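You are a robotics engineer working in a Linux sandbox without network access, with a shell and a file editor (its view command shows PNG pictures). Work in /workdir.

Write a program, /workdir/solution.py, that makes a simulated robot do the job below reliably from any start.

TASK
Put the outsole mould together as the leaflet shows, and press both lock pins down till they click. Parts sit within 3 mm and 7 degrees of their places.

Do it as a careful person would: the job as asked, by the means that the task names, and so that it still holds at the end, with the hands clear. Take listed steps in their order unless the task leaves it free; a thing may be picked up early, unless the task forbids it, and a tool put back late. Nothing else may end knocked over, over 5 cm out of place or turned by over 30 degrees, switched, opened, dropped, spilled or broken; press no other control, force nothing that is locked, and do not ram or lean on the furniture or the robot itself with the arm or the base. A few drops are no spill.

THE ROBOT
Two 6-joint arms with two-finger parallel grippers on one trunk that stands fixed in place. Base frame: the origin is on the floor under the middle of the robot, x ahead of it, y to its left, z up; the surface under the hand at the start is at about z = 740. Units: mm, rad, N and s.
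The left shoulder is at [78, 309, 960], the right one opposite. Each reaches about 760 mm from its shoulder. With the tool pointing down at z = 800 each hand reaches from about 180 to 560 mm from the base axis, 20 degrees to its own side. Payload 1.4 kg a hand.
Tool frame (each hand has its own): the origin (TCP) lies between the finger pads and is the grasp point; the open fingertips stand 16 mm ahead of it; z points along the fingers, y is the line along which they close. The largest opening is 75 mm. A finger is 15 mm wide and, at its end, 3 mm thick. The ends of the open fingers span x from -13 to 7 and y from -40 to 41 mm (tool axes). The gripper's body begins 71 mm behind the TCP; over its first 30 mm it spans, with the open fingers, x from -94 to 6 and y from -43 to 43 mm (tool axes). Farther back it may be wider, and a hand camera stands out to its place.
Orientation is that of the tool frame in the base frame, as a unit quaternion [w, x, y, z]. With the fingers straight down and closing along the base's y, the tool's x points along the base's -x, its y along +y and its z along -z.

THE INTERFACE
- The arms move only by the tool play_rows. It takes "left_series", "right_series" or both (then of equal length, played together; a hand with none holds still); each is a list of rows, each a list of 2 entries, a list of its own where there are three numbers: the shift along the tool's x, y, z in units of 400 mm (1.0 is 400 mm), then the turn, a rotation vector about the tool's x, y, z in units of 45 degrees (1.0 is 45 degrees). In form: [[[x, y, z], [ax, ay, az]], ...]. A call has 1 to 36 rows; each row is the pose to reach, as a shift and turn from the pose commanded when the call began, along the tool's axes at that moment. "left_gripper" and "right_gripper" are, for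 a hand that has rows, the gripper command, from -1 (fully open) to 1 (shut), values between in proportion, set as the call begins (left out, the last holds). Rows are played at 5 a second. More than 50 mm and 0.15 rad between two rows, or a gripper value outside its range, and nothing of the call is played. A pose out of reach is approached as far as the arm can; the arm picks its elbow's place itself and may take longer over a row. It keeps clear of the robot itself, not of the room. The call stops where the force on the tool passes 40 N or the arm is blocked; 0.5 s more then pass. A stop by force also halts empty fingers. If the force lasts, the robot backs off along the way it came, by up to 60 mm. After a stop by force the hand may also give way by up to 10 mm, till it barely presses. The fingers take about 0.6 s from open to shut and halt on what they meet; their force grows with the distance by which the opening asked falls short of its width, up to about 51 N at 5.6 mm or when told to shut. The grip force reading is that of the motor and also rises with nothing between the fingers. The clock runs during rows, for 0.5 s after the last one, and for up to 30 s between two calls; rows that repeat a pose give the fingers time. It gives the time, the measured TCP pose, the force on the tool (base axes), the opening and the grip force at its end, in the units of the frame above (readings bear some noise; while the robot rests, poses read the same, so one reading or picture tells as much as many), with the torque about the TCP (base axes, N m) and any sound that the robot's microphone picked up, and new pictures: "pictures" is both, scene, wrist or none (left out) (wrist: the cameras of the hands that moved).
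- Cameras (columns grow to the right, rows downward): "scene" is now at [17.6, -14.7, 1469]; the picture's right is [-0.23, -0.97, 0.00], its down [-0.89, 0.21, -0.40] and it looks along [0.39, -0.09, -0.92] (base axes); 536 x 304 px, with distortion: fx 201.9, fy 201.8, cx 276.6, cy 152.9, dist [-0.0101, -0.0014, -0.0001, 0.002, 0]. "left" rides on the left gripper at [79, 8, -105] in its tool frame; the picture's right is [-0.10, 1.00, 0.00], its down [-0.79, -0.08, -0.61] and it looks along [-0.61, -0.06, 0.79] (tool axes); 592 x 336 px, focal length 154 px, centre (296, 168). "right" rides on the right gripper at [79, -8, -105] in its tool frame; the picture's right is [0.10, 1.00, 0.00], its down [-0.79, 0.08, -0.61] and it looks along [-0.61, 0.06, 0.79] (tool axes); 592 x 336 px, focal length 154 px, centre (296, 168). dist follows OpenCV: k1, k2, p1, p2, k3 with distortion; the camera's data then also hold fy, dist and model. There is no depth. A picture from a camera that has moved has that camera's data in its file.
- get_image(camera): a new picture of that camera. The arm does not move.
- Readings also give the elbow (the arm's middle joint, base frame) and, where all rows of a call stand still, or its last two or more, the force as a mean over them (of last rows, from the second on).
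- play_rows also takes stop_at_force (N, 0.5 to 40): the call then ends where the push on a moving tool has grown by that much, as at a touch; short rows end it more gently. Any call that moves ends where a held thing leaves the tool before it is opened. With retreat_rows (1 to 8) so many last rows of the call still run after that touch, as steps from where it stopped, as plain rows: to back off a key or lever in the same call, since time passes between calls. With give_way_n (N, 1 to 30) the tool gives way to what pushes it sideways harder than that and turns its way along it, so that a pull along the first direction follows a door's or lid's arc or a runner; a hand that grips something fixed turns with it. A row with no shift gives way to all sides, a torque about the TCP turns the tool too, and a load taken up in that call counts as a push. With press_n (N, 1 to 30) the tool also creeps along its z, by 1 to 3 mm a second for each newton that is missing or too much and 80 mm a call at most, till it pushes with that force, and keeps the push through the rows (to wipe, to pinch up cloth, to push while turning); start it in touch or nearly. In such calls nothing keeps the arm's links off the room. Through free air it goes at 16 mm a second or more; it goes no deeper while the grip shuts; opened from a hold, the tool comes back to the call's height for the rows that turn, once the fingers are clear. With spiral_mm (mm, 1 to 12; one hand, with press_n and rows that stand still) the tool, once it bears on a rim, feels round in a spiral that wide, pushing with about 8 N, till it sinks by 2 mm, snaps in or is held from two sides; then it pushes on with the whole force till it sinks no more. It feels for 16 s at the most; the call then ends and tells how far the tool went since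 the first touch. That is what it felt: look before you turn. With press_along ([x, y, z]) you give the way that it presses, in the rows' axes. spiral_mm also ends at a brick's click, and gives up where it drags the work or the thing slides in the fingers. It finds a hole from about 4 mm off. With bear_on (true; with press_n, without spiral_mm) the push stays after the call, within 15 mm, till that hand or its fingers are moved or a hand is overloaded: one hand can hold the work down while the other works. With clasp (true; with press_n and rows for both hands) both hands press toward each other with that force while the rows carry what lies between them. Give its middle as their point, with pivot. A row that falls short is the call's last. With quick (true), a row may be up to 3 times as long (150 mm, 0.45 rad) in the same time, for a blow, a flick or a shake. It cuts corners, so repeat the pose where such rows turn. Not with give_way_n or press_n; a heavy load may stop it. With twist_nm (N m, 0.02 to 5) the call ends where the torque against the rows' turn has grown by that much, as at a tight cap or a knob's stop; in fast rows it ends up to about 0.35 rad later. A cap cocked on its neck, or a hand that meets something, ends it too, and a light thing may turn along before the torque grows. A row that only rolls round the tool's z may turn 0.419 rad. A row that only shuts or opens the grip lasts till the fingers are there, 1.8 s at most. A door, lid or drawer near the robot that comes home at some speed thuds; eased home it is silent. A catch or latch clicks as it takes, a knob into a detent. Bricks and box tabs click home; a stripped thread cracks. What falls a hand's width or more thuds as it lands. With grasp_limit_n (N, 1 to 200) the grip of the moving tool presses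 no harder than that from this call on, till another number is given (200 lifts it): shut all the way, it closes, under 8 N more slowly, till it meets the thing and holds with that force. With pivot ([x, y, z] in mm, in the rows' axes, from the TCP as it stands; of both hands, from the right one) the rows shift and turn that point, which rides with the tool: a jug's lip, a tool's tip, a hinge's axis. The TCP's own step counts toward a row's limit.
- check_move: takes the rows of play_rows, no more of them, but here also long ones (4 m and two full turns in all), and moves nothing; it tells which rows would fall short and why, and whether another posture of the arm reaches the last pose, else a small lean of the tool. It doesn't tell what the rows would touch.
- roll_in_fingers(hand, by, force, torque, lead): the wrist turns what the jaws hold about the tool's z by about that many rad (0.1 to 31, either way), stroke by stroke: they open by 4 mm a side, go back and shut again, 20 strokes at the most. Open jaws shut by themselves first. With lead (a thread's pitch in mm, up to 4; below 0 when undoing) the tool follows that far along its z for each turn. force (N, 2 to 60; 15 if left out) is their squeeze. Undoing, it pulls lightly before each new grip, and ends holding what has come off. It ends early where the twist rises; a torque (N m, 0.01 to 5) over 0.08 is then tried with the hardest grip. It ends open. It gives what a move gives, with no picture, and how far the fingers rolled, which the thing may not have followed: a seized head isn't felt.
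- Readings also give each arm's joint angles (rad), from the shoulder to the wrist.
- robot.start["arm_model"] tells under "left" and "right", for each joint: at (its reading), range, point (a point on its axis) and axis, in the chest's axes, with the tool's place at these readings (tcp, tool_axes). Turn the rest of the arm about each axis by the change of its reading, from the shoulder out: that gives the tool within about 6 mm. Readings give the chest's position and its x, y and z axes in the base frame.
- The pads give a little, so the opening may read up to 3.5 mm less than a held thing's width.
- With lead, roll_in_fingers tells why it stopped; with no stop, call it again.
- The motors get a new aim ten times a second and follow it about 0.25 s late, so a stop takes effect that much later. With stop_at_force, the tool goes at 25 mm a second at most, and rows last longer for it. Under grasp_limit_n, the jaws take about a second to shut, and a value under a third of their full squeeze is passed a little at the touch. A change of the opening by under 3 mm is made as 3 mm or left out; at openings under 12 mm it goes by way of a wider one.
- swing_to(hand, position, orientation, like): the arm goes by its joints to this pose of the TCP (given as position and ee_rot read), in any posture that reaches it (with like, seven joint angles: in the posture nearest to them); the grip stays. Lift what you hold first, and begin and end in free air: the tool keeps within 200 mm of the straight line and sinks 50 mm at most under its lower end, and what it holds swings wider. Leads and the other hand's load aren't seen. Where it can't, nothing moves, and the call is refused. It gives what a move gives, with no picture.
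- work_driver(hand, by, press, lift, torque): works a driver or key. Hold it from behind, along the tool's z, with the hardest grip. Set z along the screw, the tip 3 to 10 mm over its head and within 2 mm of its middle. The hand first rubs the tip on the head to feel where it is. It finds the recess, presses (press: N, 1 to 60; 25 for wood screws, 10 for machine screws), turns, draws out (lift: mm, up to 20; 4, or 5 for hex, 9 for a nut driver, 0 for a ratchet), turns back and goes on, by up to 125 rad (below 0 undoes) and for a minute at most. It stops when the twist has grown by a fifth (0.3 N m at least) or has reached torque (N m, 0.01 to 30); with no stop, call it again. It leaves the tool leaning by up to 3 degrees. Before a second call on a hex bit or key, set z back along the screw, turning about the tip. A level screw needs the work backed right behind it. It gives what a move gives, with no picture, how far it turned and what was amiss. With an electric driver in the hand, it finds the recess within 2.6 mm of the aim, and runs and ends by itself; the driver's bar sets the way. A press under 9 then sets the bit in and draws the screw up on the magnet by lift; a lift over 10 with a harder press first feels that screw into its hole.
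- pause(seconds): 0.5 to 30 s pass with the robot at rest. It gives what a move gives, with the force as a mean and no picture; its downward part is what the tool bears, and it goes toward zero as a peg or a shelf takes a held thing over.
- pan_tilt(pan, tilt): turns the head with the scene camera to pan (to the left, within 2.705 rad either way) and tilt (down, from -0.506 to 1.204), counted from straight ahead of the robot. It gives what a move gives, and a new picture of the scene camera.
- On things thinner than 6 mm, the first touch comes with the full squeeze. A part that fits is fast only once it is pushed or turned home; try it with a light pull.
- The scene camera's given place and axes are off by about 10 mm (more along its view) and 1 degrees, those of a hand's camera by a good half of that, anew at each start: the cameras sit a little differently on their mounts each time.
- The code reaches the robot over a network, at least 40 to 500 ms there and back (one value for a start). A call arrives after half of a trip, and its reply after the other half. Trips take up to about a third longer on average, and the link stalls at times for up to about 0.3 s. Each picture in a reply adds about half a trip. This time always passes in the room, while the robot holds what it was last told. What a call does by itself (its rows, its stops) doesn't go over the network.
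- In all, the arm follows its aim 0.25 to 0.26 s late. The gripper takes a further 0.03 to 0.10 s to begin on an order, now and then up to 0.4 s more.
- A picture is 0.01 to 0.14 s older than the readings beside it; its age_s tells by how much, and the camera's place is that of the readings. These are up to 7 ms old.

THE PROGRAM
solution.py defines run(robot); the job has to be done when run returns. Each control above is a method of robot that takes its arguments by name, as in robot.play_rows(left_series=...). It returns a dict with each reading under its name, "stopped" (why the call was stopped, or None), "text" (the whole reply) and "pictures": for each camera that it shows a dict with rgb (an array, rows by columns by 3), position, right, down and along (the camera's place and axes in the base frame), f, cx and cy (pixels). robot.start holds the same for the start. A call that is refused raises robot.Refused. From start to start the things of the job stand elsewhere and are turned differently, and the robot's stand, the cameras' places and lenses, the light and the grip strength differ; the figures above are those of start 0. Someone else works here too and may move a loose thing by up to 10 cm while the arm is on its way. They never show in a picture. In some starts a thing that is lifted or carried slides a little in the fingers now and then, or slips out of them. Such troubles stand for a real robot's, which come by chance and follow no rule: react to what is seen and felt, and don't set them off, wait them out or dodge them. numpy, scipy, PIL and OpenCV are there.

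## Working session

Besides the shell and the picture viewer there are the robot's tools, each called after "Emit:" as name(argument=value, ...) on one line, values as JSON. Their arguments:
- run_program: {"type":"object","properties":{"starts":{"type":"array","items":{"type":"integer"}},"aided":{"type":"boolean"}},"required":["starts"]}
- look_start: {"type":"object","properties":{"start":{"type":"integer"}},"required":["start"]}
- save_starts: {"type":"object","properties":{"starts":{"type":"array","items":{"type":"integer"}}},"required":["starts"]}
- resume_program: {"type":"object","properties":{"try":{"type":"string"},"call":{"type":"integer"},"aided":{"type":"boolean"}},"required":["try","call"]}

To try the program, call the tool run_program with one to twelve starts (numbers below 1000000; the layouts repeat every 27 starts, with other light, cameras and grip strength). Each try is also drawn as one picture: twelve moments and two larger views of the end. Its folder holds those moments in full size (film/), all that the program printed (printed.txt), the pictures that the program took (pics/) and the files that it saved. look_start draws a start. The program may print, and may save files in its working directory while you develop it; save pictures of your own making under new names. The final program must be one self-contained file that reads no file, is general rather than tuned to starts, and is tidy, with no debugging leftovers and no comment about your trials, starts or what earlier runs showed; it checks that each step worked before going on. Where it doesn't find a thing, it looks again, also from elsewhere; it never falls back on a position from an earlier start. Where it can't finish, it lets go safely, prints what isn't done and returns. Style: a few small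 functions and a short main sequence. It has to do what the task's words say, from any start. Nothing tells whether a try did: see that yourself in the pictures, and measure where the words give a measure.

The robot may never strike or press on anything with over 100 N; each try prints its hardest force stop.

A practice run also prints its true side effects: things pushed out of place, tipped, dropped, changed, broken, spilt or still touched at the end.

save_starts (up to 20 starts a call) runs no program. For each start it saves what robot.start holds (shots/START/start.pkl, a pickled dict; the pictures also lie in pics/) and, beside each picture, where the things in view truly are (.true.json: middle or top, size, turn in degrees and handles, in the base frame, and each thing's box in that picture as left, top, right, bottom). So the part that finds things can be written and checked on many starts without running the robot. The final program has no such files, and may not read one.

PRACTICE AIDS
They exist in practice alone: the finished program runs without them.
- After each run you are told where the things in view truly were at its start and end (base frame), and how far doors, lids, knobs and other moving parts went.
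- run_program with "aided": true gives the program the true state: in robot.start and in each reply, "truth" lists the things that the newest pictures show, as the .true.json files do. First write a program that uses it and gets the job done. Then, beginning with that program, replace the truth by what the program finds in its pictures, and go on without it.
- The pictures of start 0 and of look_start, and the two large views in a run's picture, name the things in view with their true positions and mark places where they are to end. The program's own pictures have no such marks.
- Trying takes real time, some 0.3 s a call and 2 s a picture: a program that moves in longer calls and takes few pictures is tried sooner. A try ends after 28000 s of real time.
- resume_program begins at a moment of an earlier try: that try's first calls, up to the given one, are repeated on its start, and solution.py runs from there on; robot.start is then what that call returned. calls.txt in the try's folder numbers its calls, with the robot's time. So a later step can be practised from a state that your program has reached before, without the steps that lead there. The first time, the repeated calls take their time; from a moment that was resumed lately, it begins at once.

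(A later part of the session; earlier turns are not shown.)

```bash
cd /workdir && cat src/30*.py src/40*.py
```

```text
# ---------------------------------------------------------------- pictures

FINGER_RIDGE = np.array([(6.9, 3.05, 14), (7, 7.4, -11), (7.3, 23.7, -50)])
FINGER_BACK = np.array([(-12.8, 0.92, 13), (-42.6, 0.92, -34)])
FINGER_END = np.array([(6.9, 0.9, 16.1), (6.9, 1.8, 16.1)])
GREYS = ('pale', 'paper', 'steel')


def finger_points(points, width, side):
    return (np.asarray(points, float) + (0, width / 2, 0)) * (1, side, 1)


def ramp(values, low, high):
    return np.clip((values - low) / (high - low), 0, 1).astype(np.float32)


def sampled(image, pixels):
    pixels = np.float32(pixels)
    return cv2.remap(image, pixels[..., 0], pixels[..., 1], cv2.INTER_CUBIC, borderMode=cv2.BORDER_REPLICATE)


def hidden(points, eye, things):
    """Which of the points one of the things hides from the eye."""
    covered, rays = np.zeros(len(points), bool), unit(points - eye)
    for thing in things:
        back = inverse(thing.where())
        near = norm(np.cross(rays, moved(thing.where(), thing.middle) - eye), axis=1) < norm(thing.extent)
        for prism in thing.prisms if near.any() else ():
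            covered[near] |= prism.hides(moved(back, points[near]), moved(back, eye))
    return covered


class View:
    """A picture from a hand's camera, with its colours judged against the table's."""

    def __init__(self, arm, picture):
        self.arm, self.focal = arm, picture['f']
        self.centre = np.array([picture['cx'], picture['cy']]) - 0.5
        self.rgb = cv2.GaussianBlur(np.float32(picture['rgb']), (0, 0), 0.6)
        self.size = np.array(self.rgb.shape[1::-1])
        self.place()
        logs = np.log(self.rgb + 6)
        colour = np.dstack([logs[..., 0] - logs[..., 1], logs[..., 1] - logs[..., 2], logs[..., 1]])
        warm, yellow, light = np.moveaxis(colour - self.table_colour(colour), -1, 0)
        lit = ramp(light, -2.0, -1.4)
        self.tones = {
            'green': ramp(-warm, 0.15, 0.45),
            'pale': ramp(-yellow - warm, 0.08, 0.25) * ramp(warm, -0.4, -0.25) * lit,
            'paper': ramp(-yellow - warm, 0.04, 0.12) * ramp(light, -0.5, -0.25),
            'steel': ramp(-yellow - warm, 0, 0.2) * ramp(warm, -0.4, -0.25),
            'yellow': ramp(yellow, 0.15, 0.5) * ramp(yellow - warm, 0, 0.25),
            'brown': ramp(warm + yellow, 0.08, 0.24) * ramp(warm, 0.03, 0.1) * ramp(yellow - warm, -0.6, -0.3) * lit,
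            'copper': ramp(warm, 0.25, 0.45),
            'red': ramp(warm - yellow, 0.4, 0.9),
            'dark': 1 - ramp(light, -1.3, -0.6)}

    def place(self):
        """Takes over the filter's present idea of the camera's pose."""
        self.tool, self.mount = self.arm.tool(), self.arm.mount()
        self.camera = self.tool @ self.mount
        mask = np.zeros(self.size[::-1], np.uint8)
        corners = [self.pixels(moved(self.tool, finger_points(
            [*FINGER_END, *FINGER_RIDGE, (9, 24, -72), (-55, 0, -56), *FINGER_BACK[::-1]], self.arm.width, side)))
            for side in (-1, 1)]
        body = self.pixels(moved(self.tool, [(7, -52, -56), (7, 52, -56), (25, 62, -95), (25, -62, -95)]))
        for polygon in corners + [body]:
            cv2.fillPoly(mask, [np.int32(np.round(polygon))], 1)
        self.open = cv2.dilate(mask, np.ones((5, 5), np.uint8)) == 0

    def table_colour(self, colour):
        """The commonest colour where the table should be; its hue is kept from picture to picture."""
        rows, columns = np.mgrid[4:self.size[1]:6, 4:self.size[0]:6]
        spots = self.on_level(np.dstack([columns, rows]), 0)
        seen = colour[rows, columns][self.open[rows, columns] & (np.abs(spots[..., 0] + 80) < 450)
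                                     & (np.abs(spots[..., 1] + 40) < 190)]
        hue = self.arm.table_hue
        if hue is None:
            hue = np.median(seen[seen[:, 2] > np.percentile(seen[:, 2], 40), :2], 0)
        alike = seen[norm(seen[:, :2] - hue, axis=1) < 0.08]
        if len(alike) > 150:
            self.arm.table_hue = np.median(alike[:, :2], 0)
            self.arm.table_light = np.percentile(alike[:, 2], 65)
        return np.float32([*self.arm.table_hue, self.arm.table_light])

    def pixels(self, points):
        local = moved(inverse(self.camera), points)
        return local[..., :2] / np.maximum(local[..., 2:], 1) * self.focal + self.centre

    def on_level(self, pixels, height):
        """Where the rays through the pixels meet the level plane at this height."""
        rays = np.concatenate([(pixels - self.centre) / self.focal, np.ones_like(pixels[..., :1])], -1)
        rays = rays @ self.camera[:3, :3].T
        return self.camera[:3, 3] + rays * (height - self.camera[2, 3]) / np.minimum(rays[..., 2:], -0.01)

    def inside(self, pixels):
        return ((pixels > 3) & (pixels < self.size - 4)).all(-1)

    def shows(self, points):
        """Which points lie in the picture and are not behind the gripper."""
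        pixels = self.pixels(points)
        shown = self.inside(pixels)
        shown[shown] = self.open[tuple(np.int32(np.round(pixels[shown])).T[::-1])]
        return shown

    def edge_offsets(self, pixels, normals, tone, spread):
        """How far along each normal the likeliest edge lies, and how clear it is (0 to 1).

        tone is the colour expected on the inner side, or None for an edge of any colours.
        """
        reach = min(2.5 * spread.max() + 1, 16)
        steps = np.arange(-reach - 2, reach + 2.01, 0.5)
        lines = pixels[:, None] + normals[:, None] * steps[:, None]
        colours = sampled(self.rgb, lines)
        rise = norm(colours[:, 2:] - colours[:, :-2], axis=2)
        level = (norm(colours[:, :-6], axis=2) + norm(colours[:, 6:], axis=2)) / 2 + 30
        before, here, after = rise[:, 1:-3], rise[:, 2:-2], rise[:, 3:-1]
        clear = ramp(here / level, 0.02, 0.16 if tone in ('', 'pale', 'paper', 'dark') else 0.07) * (here >= before) * (here > after)
        if tone:
            tones = sampled(self.tones[tone], lines)
            clear = clear * ramp(tones[:, :-6] - tones[:, 6:], -0.05 if tone in GREYS else 0.05, 0.3)
        steps = steps[3:-3]
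        best = (clear * np.sqrt(here) * np.exp(-0.5 * (steps / spread[:, None]) ** 2)).argmax(1)
        before, here, after, clear = (a[np.arange(len(best)), best] for a in (before, here, after, clear))
        fine = 0.25 * (before - after) / np.minimum(before - 2 * here + after, -1e-6)
        return steps[best] + np.clip(fine, -0.5, 0.5), clear * (np.abs(steps[best]) < 2.5 * spread + 1)

    def plan_view(self, tone, middle, radius, height, step, known):
        """A tone on a level square seen from above: 1 where it is, -1 where not, 0 where unseen or known."""
        marks = 2 * self.tones[tone] - 1
        for thing in known:
            corners = moved(thing.where(), thing.corners)
            corners = corners[moved(inverse(self.camera), corners)[:, 2] > 15]
            if len(corners) and (tone in GREYS or thing.prisms[0].tone not in GREYS):
                hull = cv2.convexHull(np.int32(np.round(self.pixels(corners))))
                cv2.fillPoly(marks, [hull], 0)
                cv2.polylines(marks, [hull], True, 0, 4)
        offsets = np.arange(-round(radius / step), round(radius / step) + 1) * step
        points = np.stack(np.broadcast_arrays(middle[0] + offsets, middle[1] + offsets[:, None], height), -1)
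        plan = sampled(marks, self.pixels(points)) * self.shows(points)
        if radius < 150:
            plan[plan < 0] *= ~hidden(points[plan < 0], self.camera[:3, 3], known)
        return plan

    def shadow(self, points, height):
        """Where the points appear in a plan view at this height."""
        eye = self.camera[:3, 3]
        return (eye + (points - eye) * (height - eye[2]) / np.minimum(points[:, 2:] - eye[2], -5))[:, :2]

    def stencil(self, prism, where, spot, radius, step):
        """Weights that add up to 1 over a plan view about the spot in which just this prism stands out."""
        side = 2 * round(radius / step) + 1
        mask = np.zeros((side, side), np.uint8)

        def cells(loop, z):
            flat = self.shadow(moved(where, np.c_[loop, np.full(len(loop), z)]), spot[2])
            return np.int32(np.round(((flat - spot[:2]) / step + side // 2) * 16))

        loops = [cells(prism.outline, prism.top)]
        if prism.shows == 'silhouette':
            loops = [cv2.convexHull(np.vstack(loops + [cells(prism.outline, prism.bottom)]))]
        elif prism.bottom == 0:
            loops += [cells(hole, prism.top) for hole in prism.holes]
        cv2.fillPoly(mask, loops, 1, shift=4)
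        brush = cv2.getStructuringElement(cv2.MORPH_ELLIPSE, (7, 7))
        outer, inner = cv2.dilate(mask, brush) - mask, mask - cv2.erode(mask, brush, iterations=2)
        return np.float32(inner / max(inner.sum(), 1) - outer / max(outer.sum(), 1)) / 2

    def search(self, name, guess, spot, radius, turns, known=()):
        """The best match for each turn of a guess about a spot, shifted within a radius; best first."""
        prisms = [prism for prism in SHAPES[name] if prism.tone]
        corners = moved(guess, corner_points(prisms))
        spot = np.array([*spot[:2], moved(guess, UP * prisms[0].top)[2]])
        margin = norm(self.shadow(corners, spot[2]) - spot[:2], axis=1).max() * 1.1 + 12
        step = 2.0 if margin > 120 else 1.0
        margin = round(min(margin, 220) / step) * step
        views = [self.plan_view(prism.tone, spot, radius + margin, spot[2], step, known) for prism in prisms]
        found = []
        for turn in turns:
            where = pose(spot, rot_z(turn)) @ pose(-spot) @ guess
            scores = sum(share * cv2.matchTemplate(view, self.stencil(prism, where, spot, margin, step), cv2.TM_CCORR)
                         for share, prism, view in zip((1,) if len(prisms) == 1 else (0.7, 0.3), prisms, views))
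            _, score, _, cell = cv2.minMaxLoc(scores)
            found.append((score, pose([*(np.array(cell) - len(scores) // 2) * step, 0]) @ where))
        return sorted(found, key=lambda match: -match[0])

    def blobs(self, tone, known):
        """Area and middle of the patches of a tone on the table that the known things do not explain."""
        plan = np.uint8(self.plan_view(tone, (0, 0), 500, 8, 2, known) > 0.1)
        _, _, stats, middles = cv2.connectedComponentsWithStats(plan)
        return [(4 * area, middle) for area, middle in zip(stats[1:, 4], 2 * middles[1:] - 500)
                if area > 10 and abs(middle[1]) < 275]


# ---------------------------------------------------------------- what is where

ARM_ERRORS = {
    'stand': np.array([100, 100, 2.5, 0.15 * DEG, 0.15 * DEG, 1 * DEG]),
    'offset': np.array([1.5, 2, 2, 2.5, 2.5, 2.5]) * DEG,
    'sag': np.array([0, 0.08, 0.15, 0.4, 0.4, 0.4]) * DEG,
    'play': np.array([0.05, 0.03, 0.03, 0.05, 0.05, 0.05]) * DEG,
    'lash': np.array([0, 0, 0, 0.08, 0.08, 0.08]) * DEG,
    'wobble': np.array([0.1, 0.08, 0.08, 0.15, 0.15, 0.15]) * DEG,
    'mount': np.array([6, 6, 8, 0.5 * DEG, 0.5 * DEG, 0.5 * DEG])}
USUAL_ERRORS = {
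    'sag': np.array([0, 0.02, 0.04, 0.35, 0.45, 0.3]) * DEG,
    'play': np.array([-0.15, -0.02, 0, -0.03, -0.04, -0.03]) * DEG,
    'lash': np.array([0, 0, 0, 0.09, 0.08, 0.08]) * DEG}
TABLE_HEIGHT = 740


class ArmModel:
    """Where an arm's tool and camera truly are, given its joint readings."""

    def __init__(self, name, reading):
        self.name, self.side = name, 1 if name == 'left' else -1
        self.shoulder = pose((60, 300 * self.side, 960))
        self.stand = pose((0, -520, -TABLE_HEIGHT), rot_z(90 * DEG)) @ self.shoulder
        self.errors = {key: np.zeros(6) + USUAL_ERRORS.get(key, 0) for key in ARM_ERRORS}
        self.table_hue = self.table_light = self.angles = self.load = None
        self.direction, self.travel = np.zeros(6), np.zeros(6)
        self.read(reading)

    def read(self, reading):
        j, mirror = reading[self.name + '_joint angles'], -self.side
        angles = np.array([mirror * j[0], j[1], j[3] - 90 * DEG, j[4], mirror * (90 * DEG - j[5]), mirror * j[6]])
        if self.angles is not None:
            self.direction = np.clip(self.direction + (angles - self.angles) / (0.2 * DEG), -1, 1)
            self.travel += np.abs(angles - self.angles)
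        self.angles, self.width = angles, reading[self.name + '_width']

    def causes(self, angles):
        """What each kind of joint error is proportional to."""
        load = gravity_torques(angles)
        return {'offset': 1, 'sag': load, 'play': self.direction, 'lash': np.tanh(load / 0.08), 'wobble': 1}

    def bias(self, angles):
        return sum(self.errors[key] * cause for key, cause in self.causes(angles).items())

    def root(self):
        return nudged(self.stand, self.errors['stand'])

    def tool(self, angles=None):
        angles = self.angles if angles is None else angles
        return self.root() @ chain(angles + self.bias(angles))[0]

    def mount(self):
        along, right = np.array([-0.609, -0.06 * self.side, 0.791]), np.array([-0.098 * self.side, 0.995, 0])
        axes = Rotation.from_matrix(np.c_[right, np.cross(along, right), along]).as_matrix()
        return nudged(pose((79.3, 7.8 * self.side, -105.4), axes), self.errors['mount'])


class Thing:
    """A part on the table or in the mould; while it is held, its pose is counted from the tool."""

    def __init__(self, name, where):
        self.name, self.prisms, self.pose, self.holder = name, SHAPES[name], where, None
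        self.corners = corner_points(self.prisms)
        self.middle = (self.corners.max(0) + self.corners.min(0)) / 2
        self.extent = self.corners.max(0) - self.middle

    def where(self):
        return self.holder.tool() @ self.pose if self.holder else self.pose


class World:
    """A Kalman filter over the arms' errors and the things' poses, fed with edges in pictures."""

    def __init__(self, arms):
        self.arms, self.things, self.slots, self.covariance = arms, [], {}, np.zeros((0, 0))
        for arm in arms:
            for key, spread in ARM_ERRORS.items():
                self.doubt((arm, key), spread)
        self.base = self.add('base', pose(), np.zeros(6))

    def doubt(self, key, spread, afresh=False):
        """Adds uncertainty to an entry of the filter, or starts the entry afresh."""
        if key not in self.slots:
            self.slots[key] = slice(len(self.covariance), len(self.covariance) + len(spread))
            self.covariance = np.pad(self.covariance, (0, len(spread)))
        slot = self.slots[key]
        if afresh:
            self.covariance[slot, :] = self.covariance[:, slot] = 0
        self.covariance[slot, slot] += np.diag(np.square(spread)) if np.ndim(spread) == 1 else spread @ spread.T

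    def add(self, name, where, spread):
        self.things.append(Thing(name, where))
        self.doubt(self.things[-1], spread)
        return self.things[-1]

    def remove(self, thing):
        gone = self.slots.pop(thing)
        self.things.remove(thing)
        self.covariance = np.delete(np.delete(self.covariance, gone, 0), gone, 1)
        self.slots = {key: slice(6 * k, 6 * k + 6) for k, key in enumerate(self.slots)}

    def shift(self, change):
        for key, slot in self.slots.items():
            if isinstance(key, Thing):
                key.pose = nudged(key.pose, change[slot]) if change[slot].any() else key.pose
            else:
                key[0].errors[key[1]] += change[slot]

    def age(self, arm):
        """Lets the arm's wobble drift by as much as its joints have moved."""
        kept = np.exp(-0.06 - arm.travel.sum() / 2 - arm.travel / (0.05, 0.4, 0.4, 0.4, 0.2, 0.2))
        slot = self.slots[arm, 'wobble']
        self.covariance[slot, :] *= kept[:, None]
        self.covariance[:, slot] *= kept
        arm.errors['wobble'] *= kept
        self.doubt((arm, 'wobble'), ARM_ERRORS['wobble'] * np.sqrt(1 - kept ** 2))
        arm.travel = np.zeros(6)

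    def tool_rates(self, arm):
        """The tool's twist for each entry of the filter."""
        rates, root = np.zeros((6, len(self.covariance))), arm.root()
        joints = np.kron(np.eye(2), root[:3, :3]) @ jacobian(arm.angles + arm.bias(arm.angles))
        for key, cause in arm.causes(arm.angles).items():
            rates[:, self.slots[arm, key]] = joints * cause
        rates[:, self.slots[arm, 'stand']] = carried_twist(root, arm.tool())
        return rates

    def hand_over(self, thing, arm):
        """Counts a thing's pose from this arm's tool from now on, or from the mould if arm is None."""
        tool, where, slot = (arm or thing.holder).tool(), thing.where(), self.slots[thing]
        rates = carried_twist(tool, where) @ self.tool_rates(arm or thing.holder)
        turn, change = np.kron(np.eye(2), tool[:3, :3]), np.eye(len(self.covariance))
        change[slot] = turn.T @ (change[slot] - rates) if arm else turn @ change[slot] + rates
        self.covariance = change @ self.covariance @ change.T
        (arm or thing.holder).load = thing if arm else None
        thing.holder, thing.pose = arm, inverse(tool) @ where if arm else where

    def visible_edges(self, view, thing):
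        """Rows of point, direction and outer side for the thing's edges in view, and their tones."""
        where, eye = thing.where(), view.camera[:3, 3]
        rows, tones = [np.zeros((0, 9))], []
        for prism in thing.prisms:
            if prism.tone:
                edges = prism.edges(moved(inverse(where), eye))
                rows.append(edges[:, :9])
                tones += ['' if hole else prism.tone for hole in edges[:, 9]]
        rows = np.vstack(rows).reshape(-1, 3, 3) @ where[:3, :3].T
        rows[:, 0] += where[:3, 3]
        seen = view.shows(rows[:, 0])
        seen[seen] = ~hidden(rows[seen, 0], eye, self.things)
        return rows[seen], np.array(tones, str)[seen]

    @staticmethod
    def finger_edges(view):
        rows = []
        for side in (-1, 1):
            for line, outward in ((FINGER_RIDGE, (0.3, side, 0.5)), (FINGER_BACK, (-1, -side, 0.5)),
                                  (FINGER_END, (1, 0, 1))):
                line = finger_points(line, view.arm.width, side)
                for a, b in zip(line, line[1:]):
                    count = int(norm(b - a) / 6) + 3
                    rows += [(a + (b - a) * (k + 0.5) / count, unit(b - a), outward) for k in range(count)]
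        rows = np.array(rows) @ view.tool[:3, :3].T
        rows[:, 0] += view.tool[:3, 3]
        return rows, np.full(len(rows), 'dark')

    def edge_rates(self, view, thing, rows):
        """Each edge's pixel and normal, and how far it moves for each entry of the filter."""
        points, along, outward = rows.transpose(1, 0, 2)
        arm, axes, rays = view.arm, view.camera[:3, :3], points - view.camera[:3, 3]
        planes = np.cross(along, rays)
        planes *= np.sign((planes * outward).sum(1))[:, None] / norm(planes @ axes[:, :2], axis=1)[:, None]
        pixels, normals = view.pixels(points), planes @ axes[:, :2]
        gain = planes * view.focal / (rays @ axes[:, 2:])

        def about(frame, local):
            rates = np.hstack([gain, np.cross(points - frame[:3, 3], gain)])
            return rates @ np.kron(np.eye(2), view.tool[:3, :3]) if local else rates

        held = thing is None or thing.holder is arm
        rates = np.zeros((len(points), len(self.covariance)))
        if not held:
            rates -= about(view.tool, False) @ self.tool_rates(arm)
        if thing is not None:
            rates[:, self.slots[thing]] += about(thing.where(), held)
        rates[:, self.slots[arm, 'mount']] -= about(view.camera, True)
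        return pixels, normals, rates

    def measure(self, view, thing, covariance, narrowing):
        """Looks for a thing's edges near their expected places; None stands for the fingers."""
        rows, tones = self.visible_edges(view, thing) if thing else self.finger_edges(view)
        pixels, normals, rates = self.edge_rates(view, thing, rows)
        spread = np.clip(np.sqrt(np.abs((rates @ covariance * rates).sum(1))) * narrowing, 0.9, 6)
        offsets, clear = np.zeros((2, len(rows)))
        for tone in set(tones):
            k = tones == tone
            offsets[k], clear[k] = view.edge_offsets(pixels[k], normals[k], tone, spread[k])
        return rates, normals, offsets, clear, spread

    def observe(self, view, things, hint=None, least=-1):
        """Fits the things to the picture; gives the share of each one's edges that was found (-1: unseen).

        hint is an entry of the filter and a change to it from which the fit begins. The fit is taken
        back if the share of all edges is under least, and the second result tells whether it was kept.
        """
        prior, total = self.covariance, np.zeros(len(self.covariance))
        if hint:
            total[self.slots[hint[0]]] = hint[1]
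            self.shift(total)
            view.place()
        for narrowing in (1.3, 0.7, 0.35, 0.15, 0):
            measured = [self.measure(view, thing, prior, narrowing) for thing in things]
            step = np.zeros(len(prior))
            for round_ in range(3):
                weight, pull = np.zeros_like(prior), np.zeros(len(prior))
                for rates, normals, offsets, clear, spread in measured:
                    misfit = (offsets - rates @ step) / (spread * (1.5, 0.8, 0.6)[round_])
                    shares = clear / (1 + misfit ** 2) / spread * min(2, 120 / (len(clear) + 1))
                    both = np.c_[rates, normals, np.ones(len(clear)), offsets]
                    sums = both.T @ (both * shares[:, None])
                    own = slice(len(prior), -1)
                    sums -= sums[:, own] @ np.linalg.solve(sums[own, own] + np.diag([40, 40, 6]), sums[own])
                    weight += sums[:len(prior), :len(prior)]
                    pull += sums[:len(prior), -1]
                posterior = np.linalg.solve(np.eye(len(prior)) + prior @ weight, prior)
                step = posterior @ (pull + weight @ total) - total
            self.shift(step)
            total += step
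            view.place()
        found = [clear * (np.abs(offsets - rates @ step) < 1) for rates, _, offsets, clear, _ in measured]
        kept = sum(map(sum, found)) > least * sum(map(len, found))
        if kept:
            self.covariance = (posterior + posterior.T) / 2
        else:
            self.shift(-total)
            view.place()
        return [edges.mean() if len(edges) > 8 else -1 for edges in found], kept

    def find_fingers(self, view):
        """Learns how the camera sits on its mount from where the fingers stand in the picture."""
        rows, _ = self.finger_edges(view)
        _, normals, _ = self.edge_rates(view, None, rows)
        shifts = np.mgrid[-18:19:2, -18:19:2, -22:23:2].reshape(3, -1).T
        pixels = view.pixels(rows[:, 0] - (shifts @ view.tool[:3, :3].T)[:, None])
        light = np.log(view.rgb[..., 1] + 10)
        contrast = np.clip(sampled(light, pixels + 2.5 * normals) - sampled(light, pixels - 2.5 * normals), -0.5, 0.5)
        hint = (view.arm, 'mount'), np.r_[shifts[contrast.sum(1).argmax()], 0, 0, 0]
        return self.observe(view, [None], hint)[0][0]

    def find_base(self, view):
        """Ties the arm to the mould by the base in the picture; tells whether it was found."""
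        found = view.search('base', pose(), (0, 0), 160, np.arange(-12, 13, 3) * DEG)[0][1]
        root = view.arm.root()
        hint = (view.arm, 'stand'), twist_between(root, inverse(found) @ root)
        return self.observe(view, [self.base], hint, least=0.55)[0][0] >= 0.55
```

```bash
cd /workdir && cat src/50*.py src/60*.py
```

```text
# ---------------------------------------------------------------- moving an arm

STICKING = np.array([4, 16, 13, 10, 7, 5]) / 1000
STIFFNESS = np.array([80, 80, 80, 10, 10, 10]) * 1000
LEVERS = np.array([450, 450, 350, 240, 170, 100])
OPEN = 75


class Arm(ArmModel):
    """Moves an arm in its joints' terms, leading each joint by what its friction holds back."""

    def __init__(self, robot, name):
        super().__init__(name, robot.start)
        self.robot, self.aim = robot, self.angles
        self.leads = np.array([-STICKING, STICKING])
        self.rest = np.array([0.6 * self.side, 0, 0.3, 1.2, 0, 0])

    def solve(self, tools):
        """The joint readings at which the tool truly has these poses."""
        angles = joint_angles(inverse(self.root()) @ tools)
        return angles - self.bias(angles if angles.ndim == 1 else self.angles)

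    def nearest(self, tool):
        return np.clip(self.solve(tool), JOINT_LOW + 0.03, JOINT_HIGH - 0.03)

    def strain(self, tools):
        """How awkward these poses are for the arm; infinite where they are out of reach."""
        angles = self.solve(tools)
        room = np.minimum(angles - JOINT_LOW, JOINT_HIGH - angles)
        stretch = np.maximum(-0.3 - angles[..., 2], 0) / 0.25
        cost = (0.1 / np.maximum(room, 0.01)).sum(-1) + 0.7 * np.square(angles[..., 4:]).sum(-1) + stretch ** 2
        return np.where(room.min(-1) > 0.07, cost, np.inf)

    def play(self, aims, width=None, **options):
        """Plays rows through these joint aims."""
        aims = [aim for start, end in zip([self.aim, *aims], aims) for aim in self.sweep(start, end)]
        while len(aims) > 36:
            self.play(aims[:36], width)
            aims = aims[36:]
        start = inverse(chain(self.aim)[0])
        steps = [start @ chain(aim)[0] for aim in aims]
        options[self.name + '_series'] = [[list(step[:3, 3] / 400), list(rotation_vector(step[:3, :3]) / (45 * DEG))]
                                          for step in steps]
        if width is not None:
            options[self.name + '_gripper'] = float(np.clip(1 - 2 * width / OPEN, -1, 1))
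        reply = self.robot.play_rows(**options)
        self.aim = np.array(aims[-1])
        self.read(reply)
        if reply['stopped'] or norm(chain(self.aim)[0][:3, 3] - chain(self.angles)[0][:3, 3]) > 150:
            self.settle_aim()
            raise Trouble(f"the {self.name} arm was stopped: {reply['stopped']}")
        return reply

    def settle_aim(self):
        """Makes the pose at which the arm stands its commanded pose."""
        tool = self.shoulder @ chain(self.angles)[0]
        turn = np.roll(Rotation.from_matrix(tool[:3, :3]).as_quat(), 1)
        self.aim = self.angles
        self.read(self.robot.swing_to(hand=self.name, position=list(tool[:3, 3]), orientation=list(turn)))

    def sweep(self, start, end, step=35):
        """Joint aims that lead evenly from start to end."""
        poses = [chain(angles)[0] for angles in np.linspace(start, end, 5)]
        twists = np.array([twist_between(a, b) for a, b in zip(poses, poses[1:])])
        count = 4 * max(norm(twists[:, :3], axis=1).max() / step, norm(twists[:, 3:], axis=1).max() / 0.12)
        return list(np.linspace(start, end, int(count) + 2)[1:])

    def line(self, start, end, step):
        """Joint aims that keep the tool on the straight line between two poses."""
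        twist = twist_between(start, end)
        count = int(max(norm(twist[:3]) / step, norm(twist[3:]) / 0.07)) + 1
        return [self.nearest(nudged(start, twist * (k + 1) / count)) for k in range(count)]

    def led(self, path):
        """The aims that lead each joint along a path by what its friction holds back, and the share of each lead."""
        low, high = self.leads
        share, aims = np.clip((self.aim - self.angles - low) / (high - low), 0, 1), []
        for last, angles in zip([self.angles, *path], path):
            share = np.clip(share + (angles - last) * LEVERS, 0, 1)
            aims.append(angles + low + share * (high - low))
        return aims, share

    def follow(self, path, width=None):
        """Moves along a path through free air and learns the leads from what is missing at its end."""
        aims, share = self.led(path + path[-1:])
        self.play(aims, width)
        missing = path[-1] - self.angles
        if np.abs(missing).max() < 0.025:
            self.leads += 0.3 * np.clip(missing, -0.01, 0.01) * [share == 0, share == 1]
            self.leads = np.clip(self.leads, np.outer((-2, 0.1), STICKING), np.outer((-0.1, 2), STICKING))

    def glide(self, tool, step=8):
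        self.follow(self.line(self.tool(), tool, step))

    def urge(self, steps):
        """Goes through steps of (tool pose, force, rows), loading the joints so that the held part pushes thus."""
        path, loads, start, before, point = [], [], self.tool(), np.zeros(3), self.load.pose[:3, 3]
        for tool, force, rows in steps:
            for share in np.arange(1, rows + 1) / rows:
                path.append(self.nearest(nudged(start, twist_between(start, tool) * share)))
                push, hand = (before + (force - before) * share) @ self.root()[:3, :3], chain(path[-1])[0]
                loads.append(np.r_[push, np.cross(hand[:3, :3] @ point, push)] @ jacobian(path[-1]) / STIFFNESS)
            start, before = tool, force
        return self.play(list(np.add(self.led(path)[0], loads)))

    def grip(self, width, **options):
        return self.play([self.aim] * 5, width, **options)


# ---------------------------------------------------------------- keeping clear of things

@functools.lru_cache(maxsize=None)
def gripper_points(width):
    """Rows of a point on the hand, in the tool's frame, and the room that it needs."""
    points = []
    for z in (16, 13, 9, 4, -3, -11, -22, -34, -45, -56):
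        back = np.interp(z, (-56, -34, 13, 16), (-55, -42.6, -12.8, -8))
        thick = np.interp(z, (-50, -11, 14), (24, 7.4, 3.1))
        room = np.interp(z, (-56, 13), (6, 1))
        for x in np.linspace(back, 7, int((7 - back) / 8) + 2):
            points += [(x, side * (width / 2 + y), z, room) for side in (-1, 1) for y in (0, thick)]
    points += [(x, y, z, 8) for x in np.linspace(-94, 6, 8) for y in np.linspace(-43, 43, 7) for z in (-71, -101)]
    points += [(x, y, -105, 24) for x in (25, 50, 79) for y in (-14, 14)]
    return np.array(points + [(-44, 0, -135, 50), (-44, 0, -175, 60)])


def clearance(points, room, things):
    """The least spare room between these points and the table or any of the things."""
    least = (points[..., 2] - room).min()
    room = np.broadcast_to(room, points.shape[:-1])
    for thing in things:
        local = moved(inverse(thing.pose), points)
        near = (np.abs(local - thing.middle) < thing.extent + room[..., None] + 25).all(-1)
        if near.any():
            least = min(least, *((prism.distance(local[near]) - room[near]).min() for prism in thing.prisms))
    return least


def hand_clearance(tools, widths, things):
    points = np.vstack([gripper_points(round(width)) for width in widths])
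    return clearance(np.array([moved(tool, points[:, :3]) for tool in tools]), points[:, 3], things)


# ---------------------------------------------------------------- looking and finding

LOOSE = {'green': ['heel', 'arch', 'ball', 'toe'], 'pale': ['frame', 'lid'], 'brown': ['rack', 'filler'],
         'yellow': ['stamp', 'bush'], 'red': ['lock pin'], 'copper': ['vent'], 'steel': ['guide pin']}
SURVEY = [(-300, -80), (-400, -170), (-380, 100), (-200, 110), (-100, -170),
          (220, -140), (380, -50), (280, 110), (60, 90)]
ON_TABLE = np.array([3, 3, 0.2, 0.003, 0.003, 0.08])


class Cell(World):
    """The robot at the table: it travels, looks and finds the parts."""

    def __init__(self, robot):
        super().__init__([Arm(robot, 'right'), Arm(robot, 'left')])
        self.arm, self.eyes, self.leads = self.arms[0], [], []
        self.missing = [*LOOSE['green'], *LOOSE['pale'], *LOOSE['brown'], 'stamp', 'lock pin', 'lock pin']
        self.fallen, self.suspects = set(), set()
        self.add('next workplace', pose((-645, 0, 0)), np.zeros(6))

    def named(self, name):
        return [thing for thing in self.things if thing.name == name]

    def standing(self, but=None):
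        return [thing for thing in self.things if not thing.holder and thing is not but]

    def path_clearance(self, arm, path, width):
        tools = [arm.root() @ chain(angles + arm.bias(arm.angles))[0] for angles in path]
        least = min(hand_clearance(tools, {width, arm.width}, self.standing()), min(tool[2, 3] for tool in tools) - 50)
        if arm.load:
            points = np.array([moved(tool @ arm.load.pose, arm.load.corners[::3]) for tool in tools])
            least = min(least, clearance(points, np.array(3), self.standing()))
        return least

    def travel(self, arm, tool, width=None):
        """Goes up, across and down to a pose, no higher than is needed to keep clear of everything."""
        if arm is not self.arm:
            self.park(self.arm)
            self.arm = arm
        start, routes = arm.tool(), []
        for height, pull in itertools.product((0, 20, 45, 75, 110, 150), (0, 0.3, 0.7)):
            level = max(start[2, 3], tool[2, 3]) + height
            above = [raised(end, level - end[2, 3]) for end in (start, tool)]
            first, last = (arm.nearest(end) for end in above)
            middle = (first + last) / 2
            middle[1:4] += pull * (arm.rest - middle)[1:4]
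            path = [first] + arm.sweep(first, middle, 12) + arm.sweep(middle, last, 12)
            routes.append((self.path_clearance(arm, path, width or arm.width), above, first, middle, last))
            if routes[-1][0] > 22:
                break
        room, above, first, middle, last = max(routes, key=lambda route: route[0] - route[1][0][2, 3] / 50)
        if room < 0:
            raise Trouble(f'the {arm.name} hand has no free way')
        arm.follow([*arm.line(start, above[0], 20), first, *arm.sweep(first, middle), *arm.sweep(middle, last), last,
                    last, *arm.line(above[1], tool, 12)], width)

    def park(self, arm):
        if norm(arm.angles - arm.rest) > 0.1:
            self.travel(arm, arm.tool(arm.rest))

    def picture(self, arm):
        reply = arm.play([arm.aim], pictures='wrist')
        self.age(arm)
        return View(arm, reply['pictures'][arm.name])

    def look(self, arm, view=None):
        """Takes a picture and fits to it all that is known and near."""
        view = view or self.picture(arm)
        things = [thing for thing in self.things if thing.prisms[0].tone
                  and norm(thing.where()[:3, 3] - view.camera[:3, 3]) < 300 + 2 * thing.extent[0]]
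        view.shares = dict.fromkeys(self.things, -1)
        if things:
            shares, kept = self.observe(view, things, least=0.62)
            if not kept:
                self.doubt((arm, 'wobble'), 3 * ARM_ERRORS['wobble'])
                shares, _ = self.observe(view, things)
            view.shares.update(zip(things, shares))
        for thing, share in view.shares.items():
            if share > 0.5:
                self.suspects.discard(thing)
            elif 0 <= share < 0.15:
                self.suspects.add(thing)
        return view

    def look_at(self, point, distance, arms=None):
        """Looks at a point from the best place near this distance, and not from where it did lately."""
        point, options = np.array(point, float), []
        for arm in arms or self.arms:
            outward = math.atan2(*(point - arm.root()[:3, 3])[1::-1])
            for turn, pitch, farther in itertools.product((0, -25, 25, -55, 55), range(-30, 51, 10), (0, 40, 100, 180)):
                axes = hand_axes(outward + turn * DEG, pitch * DEG)
                eye = point - axes @ (-0.29, 0, 0.956) * (distance + farther)
                tool = pose(eye - axes @ (79, 0, -105), axes)
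                again = sum(norm(eye - before) < 60 and norm(point - aim) < 30 for before, aim in self.eyes[-12:])
                cost = farther / 50 + ((pitch + 10) / 35) ** 2 + (arm is not self.arm) + 2 * again
                options.append((cost + arm.strain(tool), arm, tool, eye))
        round_it = point + np.array([(0, 0, 0), (22, 0, -6), (-22, 0, -6), (0, 22, -6), (0, -22, -6)])
        others = [thing for thing in self.standing() if clearance(point[None] * (1, 1, 0) + 15 * UP, np.zeros(1), [thing]) > 0]
        options = [(cost + hidden(round_it, eye, others) @ (6, 1, 1, 1, 1), arm, tool, eye)
                   for cost, arm, tool, eye in sorted(options, key=lambda option: option[0])[:120] if cost < np.inf]
        for _, arm, tool, eye in sorted(options, key=lambda option: option[0]):
            if hand_clearance([tool], {OPEN}, self.standing()) > 12:
                self.eyes.append((eye, point))
                self.travel(arm, tool, OPEN)
                return self.look(arm)
        raise Trouble('no hand can look there')

    def find_mould(self, arm):
        """Finds the fixed base and learns the arm's errors from a few views of it."""
        for aside in (0, 60, -60):
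            self.travel(arm, pose((-40 * arm.side + aside, -100, 240), hand_axes((90 - 15 * arm.side) * DEG, 15 * DEG)))
            view = self.picture(arm)
            if self.find_fingers(view) > 0.5 and self.find_base(view):
                break
        else:
            raise Trouble(f'the {arm.name} camera does not find the base')
        views = []
        for x, y, z, yaw, pitch in ((20, -100, 190, 15, 40), (100, -70, 150, -15, 20), (110, -130, 130, 55, 25),
                                    (40, -110, 120, 0, 30)):
            tool = pose((-arm.side * x, y, z), hand_axes((90 - arm.side * yaw) * DEG, pitch * DEG))
            if arm.strain(tool) < np.inf:
                self.travel(arm, tool)
                views.append(self.picture(arm))
                self.observe(views[-1], [self.base, None])
        return views

    def find_leaflet(self, views):
        turns = np.arange(-24, 25, 2) * DEG
        matches = [view.search('leaflet foot', pose((0, 160, 0)), (0, 160), 130, turns, [self.base])[0] for view in views]
        score, foot = max(matches, key=lambda match: match[0])
        if score < 0.25:
            raise Trouble('the leaflet is not to be seen')
        self.add('leaflet', foot @ pose(axes=rot_x(75 * DEG)), np.zeros(6))

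    def recognise(self, view, names, spot, radius):
        """The name and pose of the part that fits best near the spot, if any does."""
        fits = [(1.05, None, None)]
        for name in set(names):
            for rest in rests(name)[:1 + (name in self.fallen)]:
                turns = [0] if name in ROUND and rest[2, 2] > 0.5 else np.arange(0, 360, 5) * DEG
                matches = view.search(name, pose((*spot[:2], 0)) @ rest, spot, radius, turns, self.standing())
                for _ in range(4):
                    if matches and matches[0][0] > 0.15:
                        score, where = matches[0]
                        thing = self.add(name, where, ON_TABLE)
                        fits.append((min(0.25 + score / 2, 0.65) + self.observe(view, [thing], least=2)[0][0], name, where))
                        self.remove(thing)
                        matches = [match for match in matches if norm(twist_between(where, match[1])[3:]) > 0.6]
        return max(fits, key=lambda fit: fit[0])[1:]

    def forget(self, thing):
        """Counts a part as missing, to be looked for first where it was."""
        self.note(moved(thing.where(), thing.middle)[:2], [thing.name], 300 if thing.extent[0] > 100 else 160)
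        self.missing.append(thing.name)
        self.remove(thing)

    def note(self, spot, names, distance):
        self.leads.append({'spot': spot, 'names': names, 'distance': distance, 'looks': 0})

    def stock_rack(self, view, rack):
        """Expects the small parts in the rack's seats, turning it the way that the bush shows."""
        def seat(where, name, x):
            return where @ pose((x, 0, RACK_TOP - (20 if name == 'guide pin' else 7)))

        def bush_score(where):
            guess = seat(where, 'bush', *RACK_SEATS['bush'])
            return view.search('bush', guess, guess[:3, 3], 6, [0])[0][0]

        rack.pose = max((rack.pose, rack.pose @ pose(axes=rot_z(math.pi))), key=bush_score)
        for name, seats in RACK_SEATS.items():
            for x in seats:
                self.add(name, seat(rack.pose, name, x), np.array([2, 2, 0.5, 0.01, 0.01, 0]))

    def follow_blobs(self, view, aim):
        """Recognises the missing things that are near enough in this view, and notes the rest for a closer look."""
        for tone, kinds in LOOSE.items():
            blobs = view.blobs(tone, self.standing()) if set(kinds) & set(self.missing) else []
            for area, spot in sorted(blobs, key=lambda blob: -blob[0]):
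                names = [name for name in kinds if (name in self.missing or tone == 'green')
                         and 0.25 < area / cv2.contourArea(np.float32(SHAPES[name][0].outline)) < 12]
                explained = clearance(np.array([(*spot, 9)]), np.array(8), self.standing()) < 0
                if explained or not set(names) & set(self.missing):
                    continue
                large = area > 2500 and tone != 'green'
                near = norm((*spot, 0) - view.camera[:3, 3]) < (380 if large else 230) or norm(spot - aim) < 25
                name, where = self.recognise(view, names, spot, 60 if large else 16) if near else (None, None)
                if name in self.missing:
                    self.missing.remove(name)
                    thing = self.add(name, where, ON_TABLE)
                    self.observe(view, [thing])
                    if name == 'rack':
                        self.stock_rack(view, thing)
                elif all(norm(spot - lead['spot']) > 25 for lead in self.leads):
                    self.note(spot, names, 300 if large else 160)

    def survey(self, wanted):
        """Looks over the table until none of the wanted parts is missing; tells whether that came about."""
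        spots = list(SURVEY)
        while set(wanted) & set(self.missing):
            leads = [lead for lead in self.leads if lead['looks'] < 3 and set(lead['names']) & set(self.missing) & set(wanted)
                     and (lead['distance'] > 200 or 'rack' not in self.missing)
                     and all(norm(lead['spot'] - moved(thing.pose, thing.middle)[:2]) > 20 for thing in self.standing())]
            if leads:
                lead = min(leads, key=lambda lead: 1000 * lead['looks'] + norm(lead['spot'] - self.arm.tool()[:2, 3]))
                lead['looks'] += 1
                spot, distance = lead['spot'], lead['distance']
            elif spots:
                spot, distance = np.array(spots.pop(0)), 280
            else:
                break
            try:
                self.follow_blobs(self.look_at((*spot, 12), distance), spot)
            except Trouble:
                continue
        self.leads = []
        return not set(wanted) & set(self.missing)
```

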